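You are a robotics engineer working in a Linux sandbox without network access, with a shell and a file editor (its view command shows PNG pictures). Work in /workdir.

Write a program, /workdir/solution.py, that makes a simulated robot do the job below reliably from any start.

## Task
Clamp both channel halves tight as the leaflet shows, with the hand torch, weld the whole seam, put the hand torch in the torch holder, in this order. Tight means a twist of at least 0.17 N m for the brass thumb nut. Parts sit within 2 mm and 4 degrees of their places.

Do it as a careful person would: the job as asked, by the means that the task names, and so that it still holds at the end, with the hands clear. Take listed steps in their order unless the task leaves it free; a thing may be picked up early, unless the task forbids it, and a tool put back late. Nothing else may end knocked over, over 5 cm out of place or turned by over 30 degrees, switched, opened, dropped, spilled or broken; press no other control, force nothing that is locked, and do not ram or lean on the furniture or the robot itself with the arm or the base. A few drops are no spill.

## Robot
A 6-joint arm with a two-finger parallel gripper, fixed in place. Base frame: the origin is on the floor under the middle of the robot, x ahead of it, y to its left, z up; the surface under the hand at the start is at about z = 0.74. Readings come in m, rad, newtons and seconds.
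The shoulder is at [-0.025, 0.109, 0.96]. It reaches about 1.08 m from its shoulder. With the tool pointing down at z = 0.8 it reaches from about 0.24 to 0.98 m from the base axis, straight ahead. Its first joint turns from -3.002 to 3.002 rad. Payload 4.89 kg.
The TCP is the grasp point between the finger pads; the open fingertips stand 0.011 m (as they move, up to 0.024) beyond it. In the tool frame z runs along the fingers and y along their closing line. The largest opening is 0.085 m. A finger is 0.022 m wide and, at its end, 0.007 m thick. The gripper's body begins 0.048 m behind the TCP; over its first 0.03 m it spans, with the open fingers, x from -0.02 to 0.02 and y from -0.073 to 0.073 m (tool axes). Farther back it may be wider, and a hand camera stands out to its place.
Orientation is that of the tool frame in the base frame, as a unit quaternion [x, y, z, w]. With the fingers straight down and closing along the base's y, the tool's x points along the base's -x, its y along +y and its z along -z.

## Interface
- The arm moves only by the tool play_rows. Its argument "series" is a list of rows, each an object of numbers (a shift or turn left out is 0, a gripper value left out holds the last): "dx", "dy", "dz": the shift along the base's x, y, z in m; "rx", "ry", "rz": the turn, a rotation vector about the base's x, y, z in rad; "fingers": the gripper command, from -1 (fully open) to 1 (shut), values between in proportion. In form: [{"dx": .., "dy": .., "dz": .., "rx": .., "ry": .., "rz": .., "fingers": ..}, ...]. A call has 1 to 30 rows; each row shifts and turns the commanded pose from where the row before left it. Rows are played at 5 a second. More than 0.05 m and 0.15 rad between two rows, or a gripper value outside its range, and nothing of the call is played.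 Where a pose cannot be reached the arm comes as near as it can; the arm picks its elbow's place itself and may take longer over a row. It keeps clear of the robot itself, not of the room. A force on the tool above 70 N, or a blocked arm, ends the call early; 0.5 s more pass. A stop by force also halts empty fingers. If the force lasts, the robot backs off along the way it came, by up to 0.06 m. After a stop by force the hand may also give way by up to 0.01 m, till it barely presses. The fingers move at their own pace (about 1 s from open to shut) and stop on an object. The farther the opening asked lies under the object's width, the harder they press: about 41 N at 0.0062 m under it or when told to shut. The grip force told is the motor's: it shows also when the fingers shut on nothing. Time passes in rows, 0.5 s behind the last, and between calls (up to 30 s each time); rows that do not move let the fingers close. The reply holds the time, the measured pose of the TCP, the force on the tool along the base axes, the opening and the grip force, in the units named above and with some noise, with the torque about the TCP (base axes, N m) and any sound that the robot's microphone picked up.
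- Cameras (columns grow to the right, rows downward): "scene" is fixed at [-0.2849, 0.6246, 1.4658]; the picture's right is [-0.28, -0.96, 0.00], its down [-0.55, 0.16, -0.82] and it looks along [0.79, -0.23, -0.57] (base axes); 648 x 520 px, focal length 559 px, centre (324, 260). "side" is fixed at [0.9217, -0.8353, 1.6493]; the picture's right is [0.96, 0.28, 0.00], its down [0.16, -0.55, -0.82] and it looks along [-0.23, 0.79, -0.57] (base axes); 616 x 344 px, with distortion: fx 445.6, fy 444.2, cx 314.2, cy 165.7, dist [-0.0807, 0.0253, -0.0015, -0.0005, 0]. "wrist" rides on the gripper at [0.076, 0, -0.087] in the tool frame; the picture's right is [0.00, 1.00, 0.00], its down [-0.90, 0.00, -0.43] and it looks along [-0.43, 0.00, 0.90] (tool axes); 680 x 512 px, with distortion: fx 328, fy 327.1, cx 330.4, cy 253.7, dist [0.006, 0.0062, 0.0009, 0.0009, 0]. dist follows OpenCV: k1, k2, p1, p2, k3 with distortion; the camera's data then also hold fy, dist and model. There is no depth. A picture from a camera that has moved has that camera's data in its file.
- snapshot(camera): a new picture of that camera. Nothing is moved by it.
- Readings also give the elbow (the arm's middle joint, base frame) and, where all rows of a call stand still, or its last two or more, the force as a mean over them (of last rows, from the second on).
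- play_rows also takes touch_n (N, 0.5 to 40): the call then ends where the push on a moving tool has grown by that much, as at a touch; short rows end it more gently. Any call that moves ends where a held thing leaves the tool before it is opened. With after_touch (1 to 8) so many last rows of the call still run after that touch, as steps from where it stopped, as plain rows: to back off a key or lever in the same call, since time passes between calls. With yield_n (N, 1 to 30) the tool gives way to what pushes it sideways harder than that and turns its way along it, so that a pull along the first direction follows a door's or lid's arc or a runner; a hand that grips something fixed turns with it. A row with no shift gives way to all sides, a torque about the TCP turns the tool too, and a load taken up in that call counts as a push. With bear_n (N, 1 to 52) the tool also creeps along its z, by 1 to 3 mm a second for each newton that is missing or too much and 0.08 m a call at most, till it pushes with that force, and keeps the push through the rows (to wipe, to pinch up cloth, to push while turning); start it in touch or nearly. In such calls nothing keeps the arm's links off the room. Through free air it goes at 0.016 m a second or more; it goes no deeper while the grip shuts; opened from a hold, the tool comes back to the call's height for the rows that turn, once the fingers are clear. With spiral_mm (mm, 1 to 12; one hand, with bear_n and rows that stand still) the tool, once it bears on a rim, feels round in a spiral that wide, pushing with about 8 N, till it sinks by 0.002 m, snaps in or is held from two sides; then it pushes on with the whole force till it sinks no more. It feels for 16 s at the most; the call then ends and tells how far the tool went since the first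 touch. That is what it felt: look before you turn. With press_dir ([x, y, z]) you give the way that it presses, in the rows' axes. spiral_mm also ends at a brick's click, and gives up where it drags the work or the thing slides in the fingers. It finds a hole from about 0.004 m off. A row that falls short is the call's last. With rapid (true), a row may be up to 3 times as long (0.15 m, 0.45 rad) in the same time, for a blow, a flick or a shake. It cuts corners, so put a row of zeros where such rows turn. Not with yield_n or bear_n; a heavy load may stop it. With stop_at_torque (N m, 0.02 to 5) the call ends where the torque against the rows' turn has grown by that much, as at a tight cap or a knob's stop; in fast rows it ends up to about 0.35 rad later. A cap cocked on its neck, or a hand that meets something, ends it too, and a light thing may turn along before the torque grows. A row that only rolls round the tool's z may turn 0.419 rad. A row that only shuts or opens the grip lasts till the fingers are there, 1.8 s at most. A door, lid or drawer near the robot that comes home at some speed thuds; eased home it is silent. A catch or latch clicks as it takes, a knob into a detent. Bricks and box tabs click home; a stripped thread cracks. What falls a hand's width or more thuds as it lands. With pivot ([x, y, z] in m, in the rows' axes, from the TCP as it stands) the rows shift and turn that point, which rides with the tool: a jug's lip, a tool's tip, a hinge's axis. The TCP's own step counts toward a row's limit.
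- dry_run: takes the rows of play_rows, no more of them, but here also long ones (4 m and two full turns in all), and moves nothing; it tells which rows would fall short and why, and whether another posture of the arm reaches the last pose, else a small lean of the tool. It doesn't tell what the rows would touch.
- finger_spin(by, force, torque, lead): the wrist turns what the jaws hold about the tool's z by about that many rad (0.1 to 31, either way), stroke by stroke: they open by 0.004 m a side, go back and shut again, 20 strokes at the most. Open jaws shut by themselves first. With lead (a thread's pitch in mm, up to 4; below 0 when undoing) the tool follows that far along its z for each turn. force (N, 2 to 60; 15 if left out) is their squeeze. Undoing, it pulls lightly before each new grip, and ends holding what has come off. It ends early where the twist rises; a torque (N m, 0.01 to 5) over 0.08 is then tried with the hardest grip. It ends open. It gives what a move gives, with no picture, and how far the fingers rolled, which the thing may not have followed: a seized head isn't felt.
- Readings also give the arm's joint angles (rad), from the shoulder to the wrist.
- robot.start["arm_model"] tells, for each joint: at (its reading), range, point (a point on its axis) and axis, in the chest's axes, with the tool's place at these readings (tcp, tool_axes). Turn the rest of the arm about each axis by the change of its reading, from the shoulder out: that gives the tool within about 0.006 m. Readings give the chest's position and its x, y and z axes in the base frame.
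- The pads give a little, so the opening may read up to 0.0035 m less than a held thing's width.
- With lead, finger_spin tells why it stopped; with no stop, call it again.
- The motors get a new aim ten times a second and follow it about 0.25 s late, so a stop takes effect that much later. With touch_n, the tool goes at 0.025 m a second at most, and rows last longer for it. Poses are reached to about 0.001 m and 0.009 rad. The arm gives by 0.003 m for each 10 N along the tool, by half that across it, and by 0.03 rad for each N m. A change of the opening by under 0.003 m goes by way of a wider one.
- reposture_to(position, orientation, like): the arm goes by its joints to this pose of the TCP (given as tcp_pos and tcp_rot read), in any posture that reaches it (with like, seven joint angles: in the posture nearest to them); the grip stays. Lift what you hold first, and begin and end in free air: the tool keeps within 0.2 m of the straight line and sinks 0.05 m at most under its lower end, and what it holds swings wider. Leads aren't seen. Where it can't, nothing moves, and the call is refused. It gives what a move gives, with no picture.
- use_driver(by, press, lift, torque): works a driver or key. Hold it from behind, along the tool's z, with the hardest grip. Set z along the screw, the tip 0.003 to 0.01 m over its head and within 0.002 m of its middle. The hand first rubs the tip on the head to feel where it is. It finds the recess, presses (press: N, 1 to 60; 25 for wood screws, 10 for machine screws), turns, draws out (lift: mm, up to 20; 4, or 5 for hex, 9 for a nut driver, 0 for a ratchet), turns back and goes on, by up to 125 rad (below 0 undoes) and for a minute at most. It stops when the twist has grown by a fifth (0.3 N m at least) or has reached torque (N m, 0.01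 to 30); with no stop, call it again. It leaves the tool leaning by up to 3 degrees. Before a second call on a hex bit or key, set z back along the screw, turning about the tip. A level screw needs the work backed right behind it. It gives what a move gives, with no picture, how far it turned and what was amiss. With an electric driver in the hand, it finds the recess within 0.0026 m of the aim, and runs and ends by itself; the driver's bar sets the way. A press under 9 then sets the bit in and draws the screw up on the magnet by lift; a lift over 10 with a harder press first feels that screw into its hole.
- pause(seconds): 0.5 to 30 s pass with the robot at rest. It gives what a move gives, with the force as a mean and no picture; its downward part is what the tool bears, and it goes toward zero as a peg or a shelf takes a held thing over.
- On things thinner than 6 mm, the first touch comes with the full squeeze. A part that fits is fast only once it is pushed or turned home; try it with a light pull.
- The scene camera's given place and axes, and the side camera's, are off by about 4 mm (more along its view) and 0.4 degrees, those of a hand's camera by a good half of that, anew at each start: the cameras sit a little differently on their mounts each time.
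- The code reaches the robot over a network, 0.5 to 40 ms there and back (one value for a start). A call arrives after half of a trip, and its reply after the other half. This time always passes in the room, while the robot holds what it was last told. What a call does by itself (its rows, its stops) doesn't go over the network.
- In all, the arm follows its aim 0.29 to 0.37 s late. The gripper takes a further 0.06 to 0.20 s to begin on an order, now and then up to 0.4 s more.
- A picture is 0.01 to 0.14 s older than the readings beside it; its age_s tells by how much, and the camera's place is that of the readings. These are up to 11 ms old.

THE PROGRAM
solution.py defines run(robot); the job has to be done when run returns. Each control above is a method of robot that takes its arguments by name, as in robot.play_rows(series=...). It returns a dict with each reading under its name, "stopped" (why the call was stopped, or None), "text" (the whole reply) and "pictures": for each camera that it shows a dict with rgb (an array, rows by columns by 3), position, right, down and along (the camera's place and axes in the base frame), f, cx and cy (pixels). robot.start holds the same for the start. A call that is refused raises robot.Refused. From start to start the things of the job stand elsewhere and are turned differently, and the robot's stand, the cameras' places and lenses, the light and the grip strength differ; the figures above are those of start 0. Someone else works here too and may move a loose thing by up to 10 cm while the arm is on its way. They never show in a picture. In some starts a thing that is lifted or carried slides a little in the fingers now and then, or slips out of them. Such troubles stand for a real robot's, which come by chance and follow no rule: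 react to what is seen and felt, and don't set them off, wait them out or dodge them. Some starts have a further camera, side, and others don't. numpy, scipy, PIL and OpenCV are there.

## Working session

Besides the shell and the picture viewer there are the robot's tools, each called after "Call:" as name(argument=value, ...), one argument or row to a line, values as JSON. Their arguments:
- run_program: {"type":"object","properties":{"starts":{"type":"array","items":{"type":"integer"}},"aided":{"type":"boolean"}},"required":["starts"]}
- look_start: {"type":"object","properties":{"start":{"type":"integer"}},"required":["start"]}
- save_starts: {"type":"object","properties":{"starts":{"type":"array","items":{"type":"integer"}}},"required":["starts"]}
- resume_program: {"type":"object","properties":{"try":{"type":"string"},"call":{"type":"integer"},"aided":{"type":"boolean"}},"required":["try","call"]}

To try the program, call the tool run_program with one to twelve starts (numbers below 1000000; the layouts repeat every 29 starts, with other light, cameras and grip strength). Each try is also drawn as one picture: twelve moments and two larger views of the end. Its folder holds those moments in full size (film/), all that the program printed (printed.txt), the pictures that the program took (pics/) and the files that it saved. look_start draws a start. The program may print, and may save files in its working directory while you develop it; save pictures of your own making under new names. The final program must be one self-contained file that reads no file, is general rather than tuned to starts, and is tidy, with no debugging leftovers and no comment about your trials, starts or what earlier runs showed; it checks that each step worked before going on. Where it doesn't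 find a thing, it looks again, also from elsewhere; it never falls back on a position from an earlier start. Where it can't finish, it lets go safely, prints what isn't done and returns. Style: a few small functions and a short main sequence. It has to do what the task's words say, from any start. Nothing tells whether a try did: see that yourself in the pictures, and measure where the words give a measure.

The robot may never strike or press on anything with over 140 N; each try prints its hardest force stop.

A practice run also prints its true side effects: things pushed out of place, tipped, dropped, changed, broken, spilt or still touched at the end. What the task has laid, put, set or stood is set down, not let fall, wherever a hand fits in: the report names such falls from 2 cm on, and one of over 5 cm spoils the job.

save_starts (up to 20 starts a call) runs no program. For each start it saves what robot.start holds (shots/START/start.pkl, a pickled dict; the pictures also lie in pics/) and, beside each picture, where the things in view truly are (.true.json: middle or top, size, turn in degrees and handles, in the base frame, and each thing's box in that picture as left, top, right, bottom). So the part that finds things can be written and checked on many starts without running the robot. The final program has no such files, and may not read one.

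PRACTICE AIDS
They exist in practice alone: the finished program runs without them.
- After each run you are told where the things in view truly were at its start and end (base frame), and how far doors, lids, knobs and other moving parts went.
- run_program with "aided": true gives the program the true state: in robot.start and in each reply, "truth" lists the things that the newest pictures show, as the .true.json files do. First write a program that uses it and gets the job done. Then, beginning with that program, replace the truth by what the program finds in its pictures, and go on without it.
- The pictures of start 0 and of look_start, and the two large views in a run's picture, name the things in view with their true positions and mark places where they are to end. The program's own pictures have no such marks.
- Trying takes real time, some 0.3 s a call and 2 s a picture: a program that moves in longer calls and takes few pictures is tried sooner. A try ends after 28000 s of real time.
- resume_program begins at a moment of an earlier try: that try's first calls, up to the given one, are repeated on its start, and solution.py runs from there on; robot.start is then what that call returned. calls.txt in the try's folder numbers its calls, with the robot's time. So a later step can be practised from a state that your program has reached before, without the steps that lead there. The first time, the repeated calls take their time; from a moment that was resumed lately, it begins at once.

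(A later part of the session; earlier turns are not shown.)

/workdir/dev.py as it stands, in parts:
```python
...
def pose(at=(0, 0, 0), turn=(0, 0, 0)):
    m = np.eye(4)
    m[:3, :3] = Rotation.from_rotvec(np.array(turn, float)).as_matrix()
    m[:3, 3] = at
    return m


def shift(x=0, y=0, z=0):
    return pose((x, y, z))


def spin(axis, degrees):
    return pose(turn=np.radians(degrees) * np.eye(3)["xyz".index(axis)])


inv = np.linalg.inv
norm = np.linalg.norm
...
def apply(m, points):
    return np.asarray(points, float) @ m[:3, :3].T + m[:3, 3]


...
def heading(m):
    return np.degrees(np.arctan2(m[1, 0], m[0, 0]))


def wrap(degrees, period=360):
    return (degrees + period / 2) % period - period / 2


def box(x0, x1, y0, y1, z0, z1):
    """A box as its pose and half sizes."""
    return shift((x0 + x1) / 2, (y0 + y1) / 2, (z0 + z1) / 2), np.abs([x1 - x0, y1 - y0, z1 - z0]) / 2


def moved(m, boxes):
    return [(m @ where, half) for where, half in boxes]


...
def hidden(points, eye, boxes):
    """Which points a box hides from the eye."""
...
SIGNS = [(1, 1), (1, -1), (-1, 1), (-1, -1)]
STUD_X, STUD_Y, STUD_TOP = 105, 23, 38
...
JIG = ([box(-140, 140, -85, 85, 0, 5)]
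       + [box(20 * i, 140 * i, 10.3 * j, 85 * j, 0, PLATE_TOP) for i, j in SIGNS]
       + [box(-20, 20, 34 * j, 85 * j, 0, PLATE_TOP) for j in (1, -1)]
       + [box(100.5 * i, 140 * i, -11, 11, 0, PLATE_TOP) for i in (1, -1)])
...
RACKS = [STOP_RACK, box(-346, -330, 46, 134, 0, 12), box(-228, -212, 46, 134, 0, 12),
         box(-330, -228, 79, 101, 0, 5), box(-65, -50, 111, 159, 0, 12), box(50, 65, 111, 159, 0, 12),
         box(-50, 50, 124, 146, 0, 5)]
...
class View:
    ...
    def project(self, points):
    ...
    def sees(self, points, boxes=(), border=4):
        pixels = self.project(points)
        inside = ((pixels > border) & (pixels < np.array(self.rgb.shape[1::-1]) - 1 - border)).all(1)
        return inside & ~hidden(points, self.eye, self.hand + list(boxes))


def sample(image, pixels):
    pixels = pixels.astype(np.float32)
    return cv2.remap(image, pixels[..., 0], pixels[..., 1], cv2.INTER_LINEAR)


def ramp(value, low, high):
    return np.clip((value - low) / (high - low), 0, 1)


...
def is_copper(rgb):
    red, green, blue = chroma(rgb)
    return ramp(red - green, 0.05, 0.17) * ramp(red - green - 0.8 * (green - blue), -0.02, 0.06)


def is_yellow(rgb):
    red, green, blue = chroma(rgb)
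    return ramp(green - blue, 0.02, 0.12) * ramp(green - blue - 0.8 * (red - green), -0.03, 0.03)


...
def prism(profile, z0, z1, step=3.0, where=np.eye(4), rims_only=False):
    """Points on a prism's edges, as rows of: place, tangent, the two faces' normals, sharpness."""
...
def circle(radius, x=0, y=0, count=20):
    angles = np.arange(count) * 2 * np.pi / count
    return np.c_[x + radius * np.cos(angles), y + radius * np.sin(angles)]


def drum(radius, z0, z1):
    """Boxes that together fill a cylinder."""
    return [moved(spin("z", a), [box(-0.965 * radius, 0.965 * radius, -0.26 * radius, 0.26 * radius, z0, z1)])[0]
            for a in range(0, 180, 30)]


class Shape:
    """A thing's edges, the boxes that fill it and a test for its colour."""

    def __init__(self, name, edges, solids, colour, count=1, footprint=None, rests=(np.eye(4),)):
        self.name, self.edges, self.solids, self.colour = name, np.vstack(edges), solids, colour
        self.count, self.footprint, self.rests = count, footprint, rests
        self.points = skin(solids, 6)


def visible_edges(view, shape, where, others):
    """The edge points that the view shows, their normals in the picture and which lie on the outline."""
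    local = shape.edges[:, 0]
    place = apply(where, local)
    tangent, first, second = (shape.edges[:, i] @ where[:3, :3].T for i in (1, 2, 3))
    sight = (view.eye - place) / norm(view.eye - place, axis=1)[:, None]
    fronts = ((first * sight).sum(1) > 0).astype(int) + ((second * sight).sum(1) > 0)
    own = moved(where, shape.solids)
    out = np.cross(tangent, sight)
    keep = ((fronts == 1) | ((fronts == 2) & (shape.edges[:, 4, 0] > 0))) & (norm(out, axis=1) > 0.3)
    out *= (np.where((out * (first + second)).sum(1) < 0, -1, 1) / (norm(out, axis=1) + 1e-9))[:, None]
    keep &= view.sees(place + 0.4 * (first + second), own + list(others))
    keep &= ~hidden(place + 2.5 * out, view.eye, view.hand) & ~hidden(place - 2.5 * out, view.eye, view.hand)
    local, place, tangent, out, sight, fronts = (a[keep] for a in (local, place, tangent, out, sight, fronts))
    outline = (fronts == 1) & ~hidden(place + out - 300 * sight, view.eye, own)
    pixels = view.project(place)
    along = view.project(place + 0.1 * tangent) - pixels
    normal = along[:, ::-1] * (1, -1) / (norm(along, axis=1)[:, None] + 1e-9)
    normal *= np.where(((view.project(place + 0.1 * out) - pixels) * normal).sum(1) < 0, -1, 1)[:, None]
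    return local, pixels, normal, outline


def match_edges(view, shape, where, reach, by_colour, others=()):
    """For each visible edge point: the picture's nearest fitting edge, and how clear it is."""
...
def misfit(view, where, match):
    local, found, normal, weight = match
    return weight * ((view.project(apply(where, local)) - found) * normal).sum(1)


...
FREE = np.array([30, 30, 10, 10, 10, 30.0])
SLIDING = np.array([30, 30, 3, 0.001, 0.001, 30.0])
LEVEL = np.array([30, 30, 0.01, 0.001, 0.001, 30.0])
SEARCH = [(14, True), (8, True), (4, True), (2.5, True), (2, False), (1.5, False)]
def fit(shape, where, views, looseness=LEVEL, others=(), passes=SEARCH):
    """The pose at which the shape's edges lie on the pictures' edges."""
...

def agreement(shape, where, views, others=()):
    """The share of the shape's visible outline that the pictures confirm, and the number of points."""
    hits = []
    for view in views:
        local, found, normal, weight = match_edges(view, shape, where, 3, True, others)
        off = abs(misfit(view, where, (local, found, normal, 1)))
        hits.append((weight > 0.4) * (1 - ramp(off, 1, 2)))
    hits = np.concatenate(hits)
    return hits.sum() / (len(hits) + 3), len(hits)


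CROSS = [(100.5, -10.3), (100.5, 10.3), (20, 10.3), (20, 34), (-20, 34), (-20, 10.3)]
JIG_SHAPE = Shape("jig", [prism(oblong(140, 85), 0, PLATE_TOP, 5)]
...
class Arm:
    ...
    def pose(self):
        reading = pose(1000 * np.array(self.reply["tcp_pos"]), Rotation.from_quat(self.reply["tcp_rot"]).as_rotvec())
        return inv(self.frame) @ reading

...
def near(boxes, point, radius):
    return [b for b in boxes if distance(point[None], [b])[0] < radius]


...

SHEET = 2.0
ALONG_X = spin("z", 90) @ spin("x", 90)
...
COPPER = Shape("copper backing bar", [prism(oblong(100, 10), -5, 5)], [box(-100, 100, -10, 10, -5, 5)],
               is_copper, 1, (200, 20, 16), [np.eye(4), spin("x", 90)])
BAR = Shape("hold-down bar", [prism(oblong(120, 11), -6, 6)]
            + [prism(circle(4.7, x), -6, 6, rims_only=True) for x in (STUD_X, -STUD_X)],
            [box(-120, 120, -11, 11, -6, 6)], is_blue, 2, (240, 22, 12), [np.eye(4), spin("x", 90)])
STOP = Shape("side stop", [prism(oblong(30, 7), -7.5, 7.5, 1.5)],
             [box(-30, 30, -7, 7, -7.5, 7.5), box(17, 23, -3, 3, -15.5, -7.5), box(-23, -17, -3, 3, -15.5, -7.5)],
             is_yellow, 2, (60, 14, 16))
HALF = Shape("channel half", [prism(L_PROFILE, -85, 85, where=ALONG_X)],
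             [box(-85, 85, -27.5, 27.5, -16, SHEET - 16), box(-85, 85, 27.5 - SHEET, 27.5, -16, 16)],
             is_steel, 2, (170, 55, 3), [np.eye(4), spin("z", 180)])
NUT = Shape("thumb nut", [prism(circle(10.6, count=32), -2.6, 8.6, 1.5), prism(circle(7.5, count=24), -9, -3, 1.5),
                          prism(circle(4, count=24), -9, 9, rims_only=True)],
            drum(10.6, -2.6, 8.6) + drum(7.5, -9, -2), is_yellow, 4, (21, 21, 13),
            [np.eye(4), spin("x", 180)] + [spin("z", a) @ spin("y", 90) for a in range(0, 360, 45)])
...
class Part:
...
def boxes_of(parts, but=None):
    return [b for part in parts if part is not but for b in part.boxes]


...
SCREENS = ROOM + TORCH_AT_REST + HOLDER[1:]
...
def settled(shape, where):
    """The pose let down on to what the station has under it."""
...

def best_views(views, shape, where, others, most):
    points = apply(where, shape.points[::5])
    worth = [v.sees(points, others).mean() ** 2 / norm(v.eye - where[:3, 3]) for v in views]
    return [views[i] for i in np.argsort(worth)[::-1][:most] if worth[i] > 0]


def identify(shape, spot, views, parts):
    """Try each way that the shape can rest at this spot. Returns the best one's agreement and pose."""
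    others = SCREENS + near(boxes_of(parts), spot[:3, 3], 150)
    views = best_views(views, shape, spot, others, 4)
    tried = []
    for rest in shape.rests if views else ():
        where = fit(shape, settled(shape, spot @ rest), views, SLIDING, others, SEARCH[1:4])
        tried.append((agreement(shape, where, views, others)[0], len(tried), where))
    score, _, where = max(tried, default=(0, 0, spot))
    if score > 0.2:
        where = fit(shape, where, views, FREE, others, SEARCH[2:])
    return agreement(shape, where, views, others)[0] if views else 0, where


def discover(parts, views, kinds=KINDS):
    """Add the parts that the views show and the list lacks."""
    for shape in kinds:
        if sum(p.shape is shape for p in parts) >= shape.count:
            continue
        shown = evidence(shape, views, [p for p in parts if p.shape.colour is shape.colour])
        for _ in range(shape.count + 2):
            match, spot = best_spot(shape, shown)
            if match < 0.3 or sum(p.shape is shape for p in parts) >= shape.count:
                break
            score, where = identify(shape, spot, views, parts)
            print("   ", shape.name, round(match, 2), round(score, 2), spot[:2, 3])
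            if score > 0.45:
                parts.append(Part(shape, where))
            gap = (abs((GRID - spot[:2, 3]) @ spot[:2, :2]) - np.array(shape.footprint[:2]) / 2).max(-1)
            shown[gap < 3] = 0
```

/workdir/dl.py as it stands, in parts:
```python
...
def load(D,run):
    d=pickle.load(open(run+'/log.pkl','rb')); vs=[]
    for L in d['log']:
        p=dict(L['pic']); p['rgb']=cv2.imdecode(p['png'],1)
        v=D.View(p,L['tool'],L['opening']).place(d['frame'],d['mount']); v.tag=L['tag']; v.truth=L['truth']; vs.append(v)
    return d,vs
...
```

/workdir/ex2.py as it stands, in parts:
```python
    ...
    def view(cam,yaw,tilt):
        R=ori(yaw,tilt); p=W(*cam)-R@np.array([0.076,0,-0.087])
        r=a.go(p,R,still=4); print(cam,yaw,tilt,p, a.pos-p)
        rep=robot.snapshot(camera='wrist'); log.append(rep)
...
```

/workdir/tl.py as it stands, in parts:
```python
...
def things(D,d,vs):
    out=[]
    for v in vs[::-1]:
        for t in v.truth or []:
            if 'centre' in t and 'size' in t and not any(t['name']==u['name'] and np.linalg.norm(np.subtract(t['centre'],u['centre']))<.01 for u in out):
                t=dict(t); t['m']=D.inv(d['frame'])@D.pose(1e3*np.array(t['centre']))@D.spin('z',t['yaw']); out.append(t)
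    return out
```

```bash
cd /workdir && cat v/t3.txt | head -150; ls runs; ls start0/pics
```

```text
    copper backing bar 0.91 0.65 [ -2. 138.]
    hold-down bar 0.87 0.78 [-282.   68.]
    hold-down bar 0.83 0.93 [-282.  120.]
    channel half 0.84 0.99 [-320.  -14.]
    channel half 0.82 0.87 [ -78. -200.]
    side stop 0.88 0.65 [160. -94.]
    side stop 0.84 0.92 [350. 132.]
    thumb nut 0.85 0.89 [ 338. -122.]
    thumb nut 0.84 0.97 [ 176. -182.]
    thumb nut 0.81 0.75 [298.  -2.]
    thumb nut 0.76 0.94 [ 100. -168.]
runs/005_start13 11 14.0
  copper backing bar   [  0.4 136.2  16.7] [-0.7  0.8 -3.1] yaw -0.0 tilt 15.7 / 0
  side stop            [159.1 -93.   10.8] [-0.1 -1.3  1. ] yaw -0.0 tilt 1.3 / 0
  channel half         [ -78.1 -199.7   16. ] [-0.4 -1.2  1. ] yaw 0.1 tilt 0.5 / 0
  hold-down bar        [-279.7   65.6   17.9] [-0.4 -1.2  0.1] yaw 0.0 tilt 0.7 / 0
  side stop            [350.4 132.7  10.5] [-0.3 -1.   0.8] yaw 0.1 tilt 2.0 / 0
  channel half         [-320.8  -14.3   16. ] [ 0.1 -1.2  1.6] yaw 0.4 tilt 0.1 / 0
  hold-down bar        [-280.6  118.6   17.9] [-0.3 -1.8  0.4] yaw 0.3 tilt 1.6 / 0
  thumb nut            [ 339.  -122.3    8.7] [-0.6 -0.7  0.6]  tilt 2.5 / 0
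  thumb nut            [ 175.9 -182.1    8.8] [ 0.  -0.9  0.3]  tilt 1.5 / 0
  thumb nut            [299.2  -1.3  11.6] [-0.3 -0.2  2.3]  tilt 175.0 / 161
  thumb nut            [ 100.  -167.     8.9] [-0.4 -0.9  0.7]  tilt 2.0 / 0
    copper backing bar 0.9 0.65 [ -2. 138.]
    hold-down bar 0.9 0.95 [-282.  120.]
    hold-down bar 0.55 0.81 [   6. -152.]
    channel half 0.86 0.73 [-328. -190.]
    channel half 0.82 0.95 [-238.  -16.]
    side stop 0.91 0.94 [ 218. -176.]
    side stop 0.85 0.74 [292. -14.]
    thumb nut 0.9 0.39 [-62.   2.]
    thumb nut 0.88 0.69 [164.  54.]
    thumb nut 0.85 0.47 [168. -12.]
    thumb nut 0.82 0.93 [400. -86.]
runs/005_start2 10 12.6
  copper backing bar   [ -0.5 134.   16.4] [ 0.6  2.8 -2.6] yaw 0.0 tilt 15.5 / 0
  side stop            [ 216.6 -177.    11.2] [0.3 0.6 0.8] yaw -0.3 tilt 1.3 / 0
  channel half         [-328.4 -192.2   15.7] [0.7 1.7 2.6] yaw 0.4 tilt 3.0 / 0
  hold-down bar        [   4.6 -158.1    6. ] [ 0.3  1.2 -0.1] yaw -0.2 tilt 1.2 / 0
  side stop            [290.6 -15.9  11. ] [0.4 1.1 1. ] yaw 0.1 tilt 2.4 / 0
  channel half         [-238.4  -18.2   15.4] [-0.   0.5  1.6] yaw 0.6 tilt 0.4 / 0
  hold-down bar        [-280.5  114.8   17.1] [0.5 0.9 0.8] yaw 0.0 tilt 1.0 / 0
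  thumb nut            [399.6 -87.9   9.3] [-0.2  1.4  0.2]  tilt 4.6 / 0
  thumb nut            [166.6 -14.   10.9] [-0.9  0.8  2.3]  tilt 96.7 / 90
  thumb nut            [-62.5  -2.1  15.6] [228.1 -11.1  -2.4]  tilt 96.7 / 15
  thumb nut            [162.5  53.   10.7] [-0.1  1.7  0.6]  tilt 88.5 / 90
    copper backing bar 0.89 0.62 [ -2. 138.]
    hold-down bar 0.91 0.85 [-282.   68.]
    hold-down bar 0.9 0.99 [-216. -290.]
    channel half 0.83 0.99 [-288.   -6.]
    channel half 0.72 0.75 [  32. -248.]
    side stop 0.95 0.99 [476.  48.]
    side stop 0.73 0.27 [224. 110.]
    side stop 0.74 0.22 [232. 126.]
    side stop 0.41 0.09 [-90.   4.]
    thumb nut 0.94 0.45 [-88.   2.]
    thumb nut 0.85 0.95 [ 166. -142.]
    thumb nut 0.84 0.96 [ 282. -156.]
    thumb nut 0.76 0.5 [204. 116.]
    thumb nut 0.76 0.2 [230. 116.]
    thumb nut 0.79 0.47 [254. 118.]
runs/006_start1 10 17.1
  copper backing bar   [ -0.1 133.7  16.6] [-0.   4.2 -3.8] yaw 0.1 tilt 15.1 / 0
  side stop            [475.6  45.6  10.9] [0.3 1.5 0.8] yaw 0.2 tilt 1.0 / 0
  channel half         [  30.8 -248.9   16. ] [0.1 0.7 2.3] yaw 0.5 tilt 0.4 / 0
  hold-down bar        [-280.3   63.6   17.5] [ 0.1  1.5 -0.1] yaw -0.0 tilt 1.9 / 0
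  side stop            [224.7 113.4  14.7] [251.2 -66.3  -2.9] yaw -75.8 tilt 1.0 / 0
  channel half         [-289.6   -9.2   15.5] [0.3 0.9 2.3] yaw 0.1 tilt 0.1 / 0
  hold-down bar        [-216.7 -290.8    5.9] [ 0.5  1.2 -0.7] yaw -0.3 tilt 0.9 / 0
  thumb nut            [-87.4  -1.2  15.6] [ 253.1 -140.9   -6.3]  tilt 0.9 / 15
  thumb nut            [  98.3 -131.     8.9] [ 67.5 -11.1   0.4]  tilt 0.9 / 0
  thumb nut            [ 165.4 -143.2    9. ] [0.3 1.1 0.4]  tilt 0.9 / 0
  thumb nut            [ 281.4 -159.     9. ] [0.3 2.  0.4]  tilt 1.9 / 0
    copper backing bar 0.91 0.63 [  0. 138.]
    hold-down bar 0.9 0.77 [-282.   68.]
    hold-down bar 0.86 0.94 [-314.  124.]
    channel half 0.89 0.85 [-338.  -64.]
    channel half 0.79 0.89 [  72. -158.]
    side stop 0.92 0.39 [168. -12.]
    side stop 0.92 0.95 [ 200. -162.]
    side stop 0.46 0.17 [236.  -4.]
    side stop 0.38 0.08 [ 8. 12.]
    thumb nut 0.89 0.61 [ 8. 12.]
    thumb nut 0.83 0.97 [ 258. -166.]
    thumb nut 0.82 0.34 [168. -32.]
    thumb nut 0.87 0.28 [170.  -8.]
    thumb nut 0.79 0.37 [234.  -4.]
    thumb nut 0.75 0.94 [ 282. -134.]
runs/006_start20 9 16.1
  copper backing bar   [  0.  136.6  16.8] [-0.   0.7 -3.5] yaw 0.2 tilt 16.4 / 0
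  side stop            [167.9 -10.5  11.1] [  31.6 -152.5    0.6] yaw -16.1 tilt 0.6 / 0
  channel half         [-338.1  -62.3   15.8] [-0.4 -1.6  1.6] yaw -0.4 tilt 0.4 / 0
  hold-down bar        [-280.    65.7   17.7] [-0.  -1.6  0.3] yaw -0.0 tilt 1.2 / 0
  side stop            [ 198.9 -161.5   11.2] [ 0.6 -1.5  0.4] yaw -0.1 tilt 0.6 / 0
  channel half         [  70.9 -160.4   16.1] [ 0.6 -1.1  1.1] yaw 0.3 tilt 0.2 / 0
  hold-down bar        [-313.   123.7   17.6] [ 0.2 -1.8  0.4] yaw -0.6 tilt 0.8 / 0
  thumb nut            [ 258.9 -165.5    9.3] [ 0.  -1.4  0.1]  tilt 1.5 / 0
  thumb nut            [ 281.9 -131.5    9.2] [ 0.3 -0.9 -0.1]  tilt 178.2 / 180
  thumb nut            [ 8.9 12.6 13.9] [ 0.1 -1.8  6.8]  tilt 177.0 / 0
  thumb nut            [228.9  -5.5  21.1] [  53.3 -126.9  -11.9]  tilt 178.2 / 0
    copper backing bar 0.88 0.47 [ -2. 138.]
    hold-down bar 0.94 0.95 [-316.  -30.]
    hold-down bar 0.86 0.93 [-282.  120.]
    channel half 0.87 0.88 [-224. -186.]
    channel half 0.68 0.82 [ -10. -242.]
    side stop 0.97 0.95 [452.  -6.]
    side stop 0.76 0.98 [ 20. 198.]
    thumb nut 0.85 0.71 [158. -76.]
    thumb nut 0.78 0.83 [ 298. -112.]
    thumb nut 0.78 0.91 [290.   6.]
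    thumb nut 0.77 0.53 [228. -40.]
runs/006_start23 11 14.2
  copper backing bar   [  1.4 134.8  16.6] [-1.4  0.4 -0.1] yaw -0.1 tilt 0.3 / 0
  side stop            [ 20.5 196.3  10.5] [-0.5  0.4  1.3] yaw -1.0 tilt 2.5 / 0
  channel half         [  -9.2 -242.1   16.2] [-0.9 -0.1  0.3] yaw -0.2 tilt 0.5 / 0
  hold-down bar        [-317.5  -31.4    6.2] [-0.9  1.4  0.5] yaw -0.4 tilt 3.4 / 0
  side stop            [452.5  -6.6  10.4] [-0.7  0.8  0.4] yaw 0.2 tilt 2.2 / 0
  channel half         [-222.7 -185.6   16.3] [-2.   0.1  0.4] yaw -0.0 tilt 3.3 / 0
  hold-down bar        [-279.3  115.7   17.9] [-0.4  0.6  0.7] yaw -0.0 tilt 1.8 / 0
  thumb nut            [291.3   6.1   8.6] [-1.4  0.2  0.9]  tilt 1.1 / 0
  thumb nut            [ 299.1 -112.    11.7] [-0.9  0.7  0.6]  tilt 164.7 / 162
  thumb nut            [223.4 -42.   20.7] [-1.   0.3  0.9]  tilt 2.0 / 0
  thumb nut            [158.4 -77.4   8.8] [-1.5  0.6  0.9]  tilt 0.7 / 0
    copper backing bar 0.94 0.65 [  0. 138.]
    hold-down bar 0.95 0.7 [-152.  -60.]
    hold-down bar 0.9 0.95 [-282.  120.]
    channel half 0.9 0.84 [-302. -236.]
    channel half 0.87 0.88 [-280.  -20.]
    side stop 0.93 0.98 [ 280. -174.]
    side stop 0.87 0.94 [   8. -166.]
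    thumb nut 0.86 0.97 [ 48. 196.]
    thumb nut 0.86 0.49 [28.  0.]
    thumb nut 0.82 0.97 [ 332. -128.]
    thumb nut 0.53 0.9 [  90. -132.]
runs/006_start24 11 13.5
  copper backing bar   [  0.5 134.6  16.6] [-0.5  2.4 -2.7] yaw -0.2 tilt 15.3 / 0
  side stop            [ 281.4 -175.6   10.4] [-0.4 -0.3  1. ] yaw -0.1 tilt 1.1 / 0
  channel half         [-301.9 -236.1   15.4] [-0.7  0.9  1.4] yaw -0.2 tilt 0.1 / 0
  hold-down bar        [-151.4  -59.9    5.5] [-1.2  0.2  0.3] yaw 0.2 tilt 0.5 / 0
  side stop            [   9.9 -167.3   10.4] [-0.5  0.1  1.3] yaw -0.3 tilt 0.7 / 0
  channel half         [-280.1  -21.8   15.5] [-0.8  0.8  1. ] yaw 0.0 tilt 0.5 / 0
  hold-down bar        [-278.8  115.3   17.6] [-1.2  0.7  0.1] yaw -0.1 tilt 1.5 / 0
  thumb nut            [29.6 -0.4 15.5] [-1.  -0.4  6.4]  tilt 175.6 / 14
  thumb nut            [  90.5 -136.1    8.4] [-0.2  0.2  0.6]  tilt 0.7 / 0
  thumb nut            [ 334.4 -128.2    8.4] [-1.6  0.5  0.6]  tilt 2.2 / 0
  thumb nut            [ 49.9 195.5   8.7] [-0.9  0.3  0.7]  tilt 0.8 / 0
    copper backing bar 0.89 0.63 [  0. 138.]
    hold-down bar 0.9 0.75 [-282.   68.]
    hold-down bar 0.86 0.92 [-282.  120.]
    channel half 0.87 0.86 [-278.  -28.]
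003_start4
004_start4
005_start13
005_start2
006_start1
006_start20
006_start23
006_start24
006_start25
006_start9
000_scene.json
000_scene.png
000_side.json
000_side.png
000_wrist.json
000_wrist.png
```

View /workdir/start0/pics/000_scene.png

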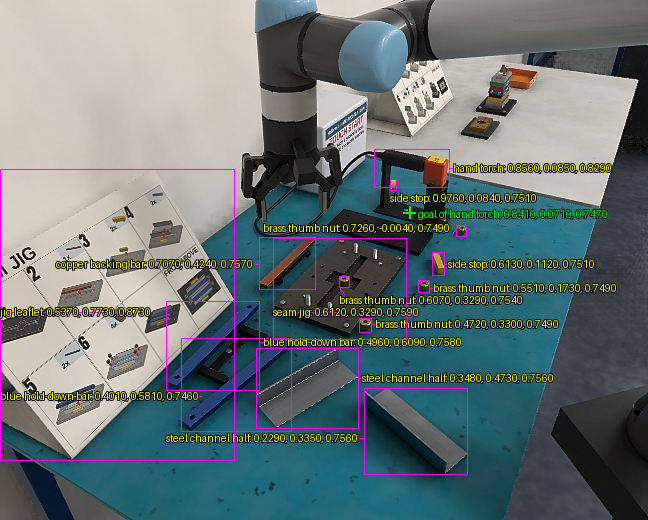

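```bash
cd /workdir && cat src/[a-e]_*.py > dev.py && cat > t4.py <<'E'
import dev as D; from dev import *; from dl import *; from tl import *
import sys
def crop(v,p,r=45,k=4):
    c=v.project(np.array([p],float))[0].round().astype(int)
    im=np.pad(v.rgb,((r,r),(r,r),(0,0)))[c[1]:c[1]+2*r,c[0]:c[0]+2*r]
    if im.shape[:2]!=(2*r,2*r): im=np.zeros((2*r,2*r,3),np.float32)
    return im
rows=[]
for run,p in (('runs/006_start1',(225,113,15)),('runs/006_start1',(-87,-1,15)),('runs/006_start20',(168,-10,11)),('runs/006_start20',(9,12,14)),('runs/006_start20',(229,-5,21)),('runs/006_start24',(29,0,15)),('runs/006_start24',(60,135,17))):
    d,vs=load(D,run)
    c=sorted([v for v in vs if v.sees(np.array([p],float),border=30)[0]],key=lambda v:norm(v.eye-p))[:3]
    r=[]
    for v in c:
        im=crop(v,p); y=(is_copper if p[0]==60 else is_yellow)(im*v.gain)
        r+= [im[:,:,::-1], np.dstack([y]*3)*255]
    rows.append(np.hstack(r))
cv2.imwrite('v/a.png',cv2.resize(np.vstack(rows).astype(np.uint8),None,fx=2.2,fy=2.2,interpolation=cv2.INTER_CUBIC))
E
python3 t4.py
```

```text
(no output)
```

View /workdir/v/a.png

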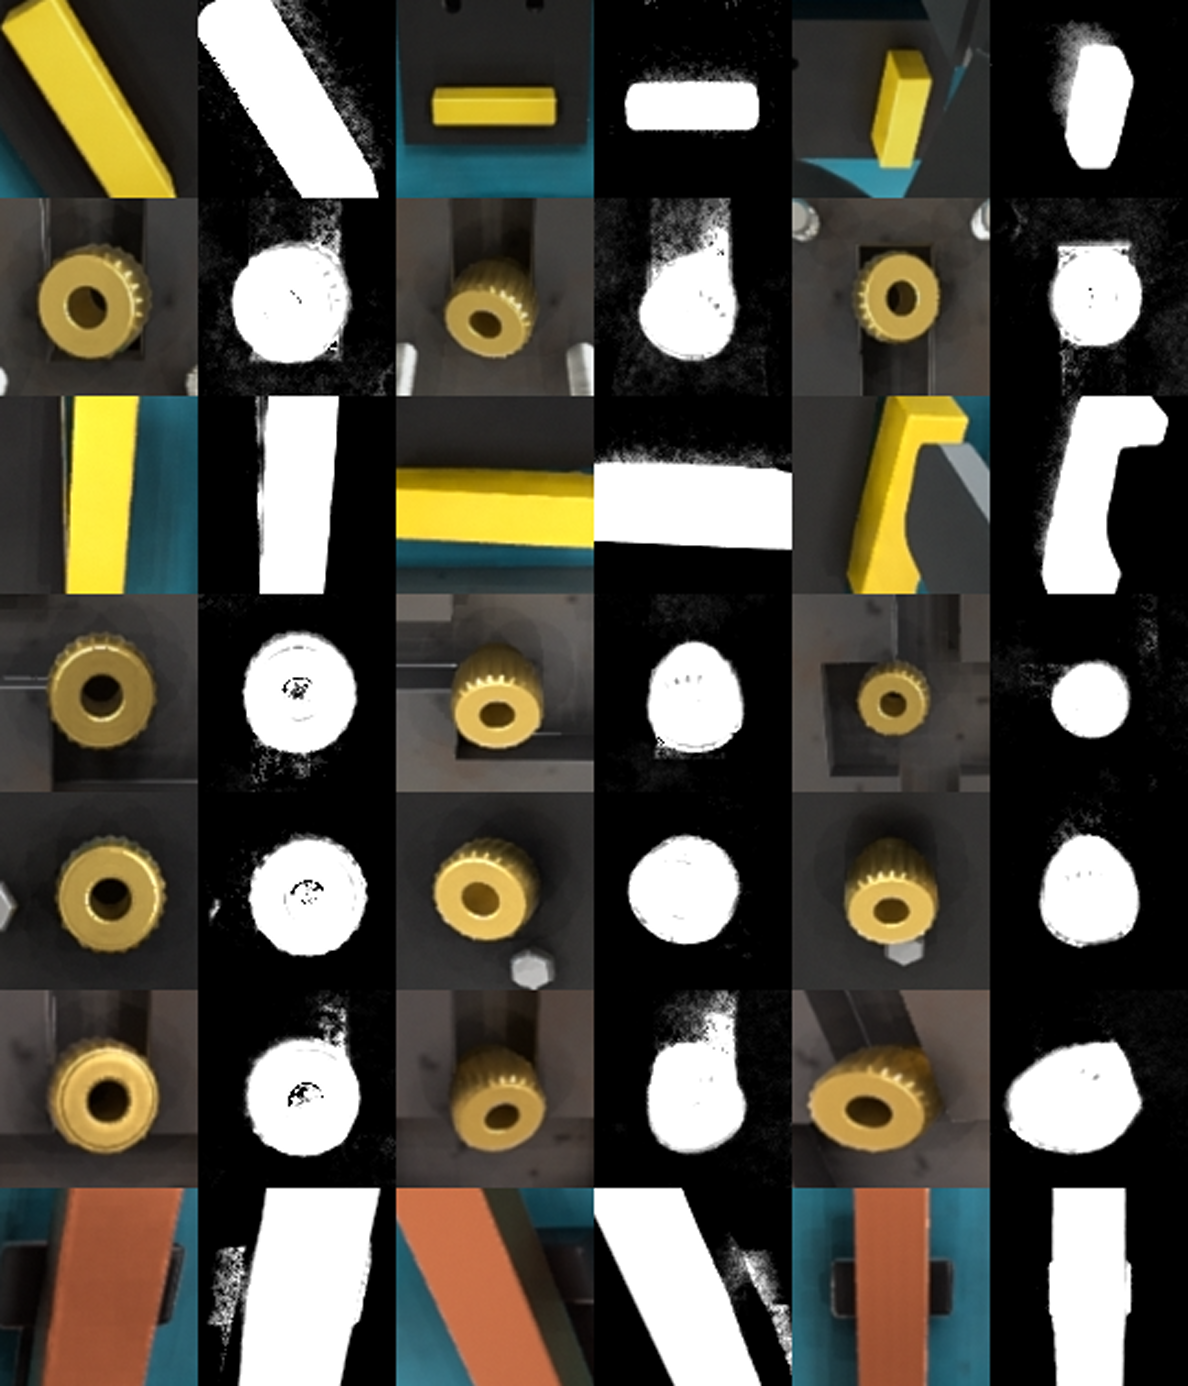

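```bash
cd /workdir && cat > t5.py <<'E'
import dev as D; from dev import *; from dl import *; from tl import *
np.set_printoptions(precision=0,suppress=True,linewidth=200)
for run in ['runs/005_start13','runs/005_start2']+sorted(glob.glob('runs/006_*')):
    d,vs=load(D,run); T=things(D,d,vs[:14])
    t=[t for t in T if t['name'].startswith('copper')][0]; c=t['m'][:3,3]
    out=[]
    for p in (c+(0,0,5),c+(0,-10,1),c+(30,-10,1),c+(-80,-10,1)):
        v=vs[3]; out.append(sample(v.rgb*v.gain,v.project(np.array([[p]])))[0,0])
    print(run,*out)
E
python3 t5.py
```

```text
runs/005_start13 [235. 132.  85.] [90. 55. 31.] [88. 53. 29.] [75. 48. 27.]
runs/005_start2 [222. 130.  86.] [69. 54. 37.] [78. 56. 37.] [65. 48. 34.]
runs/006_start1 [217. 128.  81.] [56. 52. 37.] [63. 55. 39.] [54. 48. 34.]
runs/006_start20 [224. 131.  87.] [81. 53. 33.] [96. 57. 34.] [77. 48. 28.]
runs/006_start23 [222. 135.  93.] [68. 57. 43.] [71. 58. 43.] [52. 50. 37.]
runs/006_start24 [251. 139.  90.] [81. 60. 41.] [80. 58. 40.] [75. 55. 37.]
runs/006_start25 [256. 147.  95.] [78. 62. 42.] [96. 60. 35.] [76. 57. 38.]
runs/006_start9 [269. 149.  98.] [85. 61. 41.] [99. 64. 44.] [73. 52. 33.]
```

```bash
cd /workdir && python3 - <<'E'
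import re
p='src/b_view.py'; s=open(p).read()
s=s.replace('''    return ramp(red - green, 0.05, 0.17) * ramp(red - green - 0.8 * (green - blue), -0.02, 0.06)''','''    return ramp(rgb[..., 0] - rgb[..., 1], 30, 70) * ramp(red - green - 0.8 * (green - blue), -0.02, 0.06)''')
s=s.replace('''    return ramp(green - blue, 0.02, 0.12) * ramp(green - blue - 0.8 * (red - green), -0.03, 0.03)''','''    return (ramp(green - blue, 0.02, 0.12) * ramp(green - blue - 0.8 * (red - green), -0.03, 0.03)
            * ramp(rgb[..., 1] - rgb[..., 2], 8, 36))''')
open(p,'w').write(s)
p='src/c_fit.py'; s=open(p).read()
old=s[s.index("    fronts = ((first * sight)"):s.index("    pixels = view.project(place)\n")]
new='''    facing = [((face * sight).sum(1) > 0) & (face[:, 2] > shape.steepest) for face in (first, second)]
    fronts = np.sum(facing, 0)
    own = moved(where, shape.solids) if len(shape.solids) > 1 else []
    out = np.cross(tangent, sight)
    keep = ((fronts == 1) | ((fronts == 2) & (shape.edges[:, 4, 0] > 0))) & (norm(out, axis=1) > 0.3)
    back = np.where(facing[0][:, None], second, first)
    out *= (np.where((out * back).sum(1) < 0, -1, 1) / (norm(out, axis=1) + 1e-9))[:, None]
    keep &= view.sees(place + 0.4 * (first + second), own + list(others))
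    keep &= ~hidden(place + 2.5 * out, view.eye, view.hand) & ~hidden(place - 2.5 * out, view.eye, view.hand)
    local, place, tangent, out, sight, fronts = (a[keep] for a in (local, place, tangent, out, sight, fronts))
    outline = (fronts == 1) & ~hidden(place + out - 300 * sight, view.eye, own)
'''
s=s.replace(old,new)
s=s.replace('''count=1, footprint=None, rests=(np.eye(4),)):''','''count=1, footprint=None, rests=(np.eye(4),), steepest=-2):''')
s=s.replace('''        self.count, self.footprint, self.rests = count, footprint, rests''','''        self.count, self.footprint, self.rests, self.steepest = count, footprint, rests, steepest''')
old=s[s.index("def agreement"):s.index("CROSS =")]
new='''def agreement(shape, where, views, others=()):
    """The share of the shape's visible edges that the pictures confirm."""
    shares = []
    for by_colour in (True, False):
        matches = [match_edges(view, shape, where, 3, by_colour, others) for view in views]
        hits = [(m[3] > 0.4) * (1 - ramp(abs(misfit(v, where, m[:3] + (1,))), 0.7 + by_colour / 2, 1.5 + by_colour))
                for v, m in zip(views, matches)]
        shares.append(sum(h.sum() for h in hits) / (sum(map(len, hits)) + 3))
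    return np.sqrt(np.prod(shares))


'''
s=s.replace(old,new)
open(p,'w').write(s)
p='src/e_parts.py'; s=open(p).read()
s=s.replace('''is_copper, 1, (200, 20, 16), [np.eye(4), spin("x", 90)])''','''is_copper, 1, (200, 20, 16), [np.eye(4), spin("x", 90)], steepest=0.7)''')
old=s[s.index("def identify"):s.index("def discover")]
new='''def identify(shape, spot, views, parts):
    """Try each way that the shape can rest at this spot. Returns the best one's agreement and pose."""
    others = screens(spot[:3, 3], parts)
    views = best_views(views, shape, spot, others, 4)
    guesses = [settled(shape, spot @ rest) for rest in shape.rests]
    guesses += [shift(z=-7) @ g for g in guesses if apply(g, shape.points)[:, 2].min() > 11]
    tried = [fit(shape, g, views, SLIDING, others, SEARCH[1:4]) for g in guesses if views]
    tried.sort(key=lambda where: -agreement(shape, where, views, others))
    tried = [fit(shape, where, views, FREE, others, SEARCH[2:]) for where in tried[:2]]
    return max([(agreement(shape, w, views, others), w) for w in tried], key=lambda t: t[0], default=(0, spot))


'''
s=s.replace(old,new)
s=s.replace('''def best_views(''','''def screens(point, parts):
    """The boxes that may hide a thing at this point."""
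    shrunk = [(where, half - 0.6) for where, half in JIG + RACKS]
    return SCREENS + near(shrunk, point, 40) + near(boxes_of(parts), point, 150)


def best_views(''')
s=s.replace('print("   ", shape.name, round(match, 2), round(score, 2), spot[:2, 3])','DEBUG and print("   ", shape.name, round(match, 2), round(score, 2), spot[:2, 3])')
s=s.replace("            if score > 0.45:\n                parts.append(Part(shape, where))","            if score > 0.45:\n                parts.append(Part(shape, where))\n                parts[-1].score = score")
s=s.replace("SHEET = 2.0","DEBUG = 0\nSHEET = 2.0")
open(p,'w').write(s)
E
cat > t3.py <<'E'
import dev as D; from dev import *; from dl import *; from tl import *
import time,sys
np.set_printoptions(precision=1,suppress=True,linewidth=200)
key={'copper':COPPER,'blue':BAR,'steel':HALF,'side':STOP,'brass':NUT}
for run in sys.argv[1:]:
    d,vs=load(D,run); T=things(D,d,vs[:14]); parts=[]; t0=time.time()
    discover(parts,vs[:14]); print(run,len(parts),round(time.time()-t0,1),[round(float(p.score),2) for p in parts])
    for t in T:
        sh=key.get(t['name'].split()[0])
        if not sh: continue
        c=[p for p in parts if p.shape is sh]
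        if not c: print('MISSING',t['name']); continue
        p=min(c,key=lambda p:norm(p.at-t['m'][:3,3]))
        e=p.at-t['m'][:3,3]-(0,0,4*(sh is STOP)); tilt=np.degrees(np.arccos(p.where[2,2]))
        yaw=wrap(heading(p.where)-heading(t['m']),360 if sh is HALF else 180)*(sh is not NUT)
        if norm(e)>2.6 or abs(yaw)>1.5 or abs(tilt-t['tilt'])>5: print(f"  {sh.name:20s}",t['m'][:3,3],e,f"yaw {yaw:.1f}",f"tilt {tilt:.1f} / {t['tilt']}",round(p.score,2))
E
cat src/[a-e]_*.py > dev.py; export OMP_NUM_THREADS=1 OPENBLAS_NUM_THREADS=1; (python3 t3.py runs/005_start13 runs/005_start2 runs/006_start1 runs/006_start20 > v/o1.txt 2>&1 &  python3 t3.py runs/006_start2[345] runs/006_start9 > v/o2.txt 2>&1; wait); cat v/o1.txt v/o2.txt
```

```text
runs/005_start13 11 17.6 [0.97, 0.88, 0.91, 0.87, 0.79, 0.94, 0.97, 0.87, 0.86, 0.74, 0.8]
  thumb nut            [299.2  -1.3  11.6] [-0.3  0.  -3. ] yaw 0.0 tilt 5.0 / 161 0.74
runs/005_start2 11 16.8 [0.98, 0.92, 0.81, 0.7, 0.86, 0.97, 0.9, 0.71, 0.87, 0.76, 0.84]
  channel half         [-328.4 -192.2   15.7] [0.7 1.7 2.6] yaw 0.4 tilt 3.0 / 0 0.7
runs/006_start1 11 18.1 [0.99, 0.86, 0.92, 0.89, 0.7, 0.94, 0.89, 0.85, 0.84, 0.84, 0.84]
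runs/006_start20 11 19.4 [0.99, 0.86, 0.91, 0.79, 0.82, 0.94, 0.95, 0.87, 0.86, 0.78, 0.8]
runs/006_start23 11 19.8 [0.98, 0.98, 0.9, 0.79, 0.76, 0.97, 0.95, 0.81, 0.79, 0.82, 0.84]
runs/006_start24 11 16.7 [0.99, 0.85, 0.91, 0.77, 0.79, 0.97, 0.97, 0.85, 0.86, 0.85, 0.81]
  thumb nut            [29.6 -0.4 15.5] [-0.6  0.2  0.6] yaw 0.0 tilt 8.9 / 14 0.85
runs/006_start25 11 19.2 [0.99, 0.83, 0.96, 0.81, 0.76, 0.92, 0.9, 0.8, 0.73, 0.85, 0.82]
runs/006_start9 11 20.2 [0.98, 0.93, 0.85, 0.85, 0.89, 0.98, 0.93, 0.75, 0.82, 0.8, 0.79]
```

```bash
cd /workdir && cat > ov2.py <<'E'
import dev as D; from dev import *; from dl import *; from tl import *
def overlay(v,items,centre,r=60,k=6):
    c=v.project(np.array([centre],float))[0].round().astype(int)
    im=np.pad(v.rgb,((r,r),(r,r),(0,0)))[max(c[1],0):max(c[1],0)+2*r,max(c[0],0):max(c[0],0)+2*r]
    if im.shape[:2]!=(2*r,2*r): return np.zeros((2*r*k,2*r*k,3),np.uint8)
    im=cv2.resize(im[:,:,::-1].astype(np.uint8),None,fx=k,fy=k,interpolation=cv2.INTER_CUBIC)
    for it in items:
        px=visible_edges(v,it[0],it[1],())[1] if isinstance(it,tuple) else v.project(it)
        for p in (px-c+r+0.5)*k-0.5: cv2.circle(im,tuple(int(round(x)) for x in p),1,(0,0,255),-1)
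    return im
E
cat > t6.py <<'E'
from ov2 import *
np.set_printoptions(precision=2,suppress=True,linewidth=200)
d,vs=load(D,'runs/006_start24'); T=things(D,d,vs[:14]); ims=[]
for v in vs[14:]:
    if v.tag[0]=='half':
        t=min(T,key=lambda t:norm(t['m'][:3,3]-v.tag[1]))
        use=best_views(vs,HALF,t['m'],SCREENS,6)
        w=fit(HALF,t['m'],use,LEVEL); print(w[:3,3],t['size'])
        for x in (-80,80): ims.append(overlay(v,[(HALF,w)],apply(w,(x,5,0)),50,5))
studs=np.vstack([np.c_[circle(r,STUD_X*i,STUD_Y*j),np.full(20,z)] for i,j in SIGNS for z,r in ((15,4),(38,3))])
ims+= [overlay(vs[1],[studs],(105,0,25),50,5),overlay(vs[5],[studs],(-105,0,25),50,5)]
cv2.imwrite('v/a.png',np.vstack([np.hstack(ims[:3]),np.hstack(ims[3:6])]))
E
python3 t6.py
```

```text
[-281.1   -20.74   15.57] [0.17, 0.055, 0.032]
[-302.76 -235.48   15.39] [0.17, 0.055, 0.032]
```

View /workdir/v/a.png

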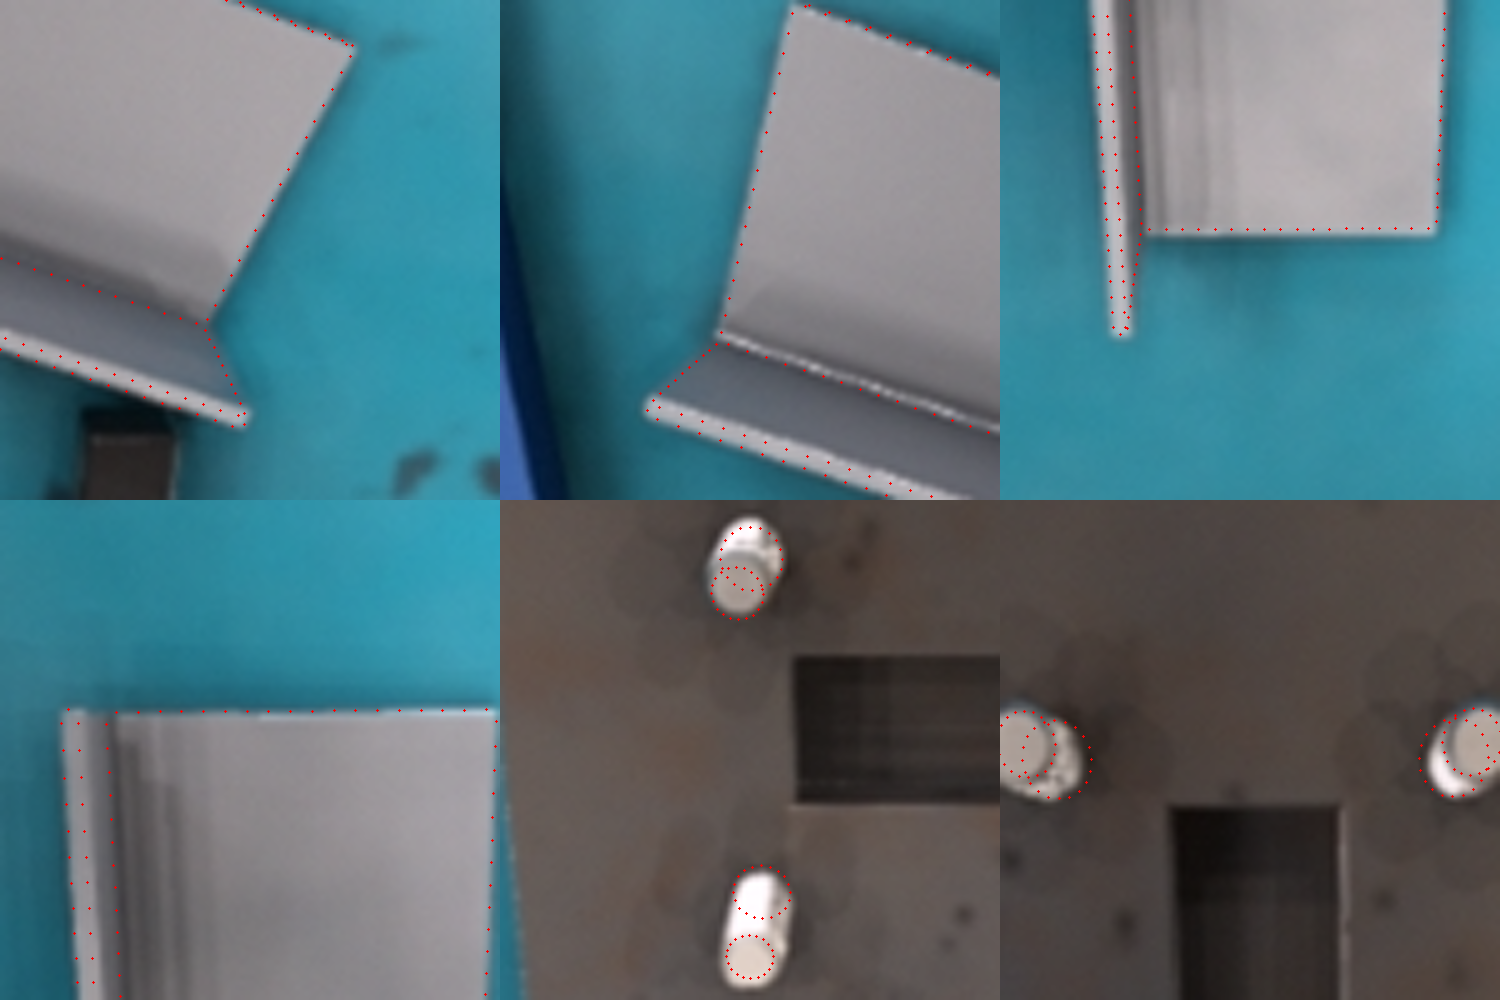

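```bash
cd /workdir && cat > t7.py <<'E'
from ov2 import *
np.set_printoptions(precision=2,suppress=True,linewidth=200)
def half(s):
    P=[(-27.5, -16), (27.5, -16), (27.5, 16), (27.5 - s, 16), (27.5 - s, s - 16), (-27.5, s - 16)]
    return Shape("h",[prism(P,-85,85,where=ALONG_X)],[box(-85, 85, -27.5, 27.5, -16, s - 16), box(-85, 85, 27.5 - s, 27.5, -16, 16)],is_steel)
for run in ('runs/006_start24','runs/006_start20','runs/006_start9'):
    d,vs=load(D,run); T=things(D,d,vs[:14])
    for t in T:
        if t['name'].startswith('steel'):
            use=best_views(vs,HALF,t['m'],SCREENS,5); r=[]
            for s in (2,2.5,3,3.5,4):
                H=half(s); w=fit(H,t['m'],use,FREE); r.append((s,round(agreement(H,w,use),2),round(w[2,3],1)))
            print(np.array(r).tolist())
    for i,j in SIGNS:
        S=Shape('s',[prism(circle(4,count=24),-23,0,1.5)],drum(4,-23,0),is_steel)
        use=best_views(vs,S,shift(105*i,24*j,38),SCREENS,8)
        w=fit(S,shift(105*i,24*j,38),use,SLIDING,passes=SEARCH[2:]); print('stud',w[:3,3],round(agreement(S,w,use),2))
    for t in T:
        if t['name'].startswith('blue'):
            use=best_views(vs,BAR,t['m'],SCREENS,5); w=fit(BAR,t['m'],use,FREE)
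            for x in (105,-105):
                r=[]
                for rad in (4.25,4.5,4.75,5,5.25,5.5):
                    S=Shape('s',[prism(circle(rad,count=24),-6,6,rims_only=True)],[box(-10,10,-10,10,-6,6)],is_steel)
                    q=fit(S,w@shift(x),use,LEVEL,passes=SEARCH[4:]); e=np.concatenate([misfit(v,q,match_edges(v,S,q,2,False)) for v in use]); r.append(np.mean(abs(e)))
                print('hole',(inv(w)@q)[:3,3],np.array(r))
E
python3 t7.py
```

```text
[[2.0, 0.78, 16.6], [2.5, 0.81, 16.0], [3.0, 0.81, 15.6], [3.5, 0.81, 15.8], [4.0, 0.79, 17.2]]
[[2.0, 0.88, 16.8], [2.5, 0.88, 16.2], [3.0, 0.89, 15.9], [3.5, 0.9, 15.8], [4.0, 0.89, 16.1]]
stud [104.91  23.98  37.83] 0.79
stud [104.92 -23.97  37.38] 0.77
stud [-104.98   24.03   37.76] 0.87
stud [-104.97  -23.92   37.55] 0.88
hole [104.69  -0.06  -0.  ] [0.25 0.26 0.43 0.64 0.91 1.13]
hole [-104.99    0.04    0.  ] [0.37 0.24 0.37 0.64 0.94 1.25]
hole [104.93  -0.16   0.  ] [0.3  0.35 0.49 0.68 0.87 1.07]
hole [-104.84   -0.12    0.  ] [0.28 0.29 0.42 0.58 0.8  1.03]
[[2.0, 0.83, 17.2], [2.5, 0.84, 16.6], [3.0, 0.85, 16.2], [3.5, 0.83, 15.9], [4.0, 0.79, 15.3]]
[[2.0, 0.82, 18.1], [2.5, 0.86, 16.8], [3.0, 0.84, 16.4], [3.5, 0.81, 16.3], [4.0, 0.74, 16.6]]
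stud [104.95  24.    37.53] 0.86
stud [104.76 -24.07  37.52] 0.84
stud [-105.15   24.1    37.32] 0.88
stud [-105.11  -23.94   37.42] 0.85
hole [104.84  -0.19   0.01] [0.38 0.25 0.33 0.53 0.82 1.08]
hole [-104.78   -0.12    0.  ] [0.38 0.28 0.32 0.55 0.79 1.11]
hole [104.88  -0.14   0.  ] [0.3  0.22 0.28 0.52 0.75 0.99]
hole [-104.8    -0.16    0.  ] [0.29 0.25 0.34 0.53 0.75 0.95]
[[2.0, 0.82, 16.5], [2.5, 0.89, 16.1], [3.0, 0.92, 15.5], [3.5, 0.92, 15.6], [4.0, 0.88, 15.8]]
[[2.0, 0.85, 16.2], [2.5, 0.88, 16.0], [3.0, 0.93, 16.0], [3.5, 0.95, 15.9], [4.0, 0.9, 15.5]]
stud [104.92  23.91  37.62] 0.81
stud [104.86 -24.11  37.72] 0.83
stud [-104.91   23.9    38.05] 0.88
stud [-104.8   -24.11   38.4 ] 0.88
hole [104.84  -0.11   0.  ] [0.4  0.33 0.42 0.67 0.97 1.15]
hole [-104.64   -0.35    0.01] [0.28 0.29 0.41 0.59 0.81 1.  ]
hole [104.77  -0.06   0.  ] [0.47 0.25 0.34 0.65 0.96 1.16]
hole [-104.65   -0.26    0.01] [0.24 0.23 0.37 0.61 0.82 1.08]
```

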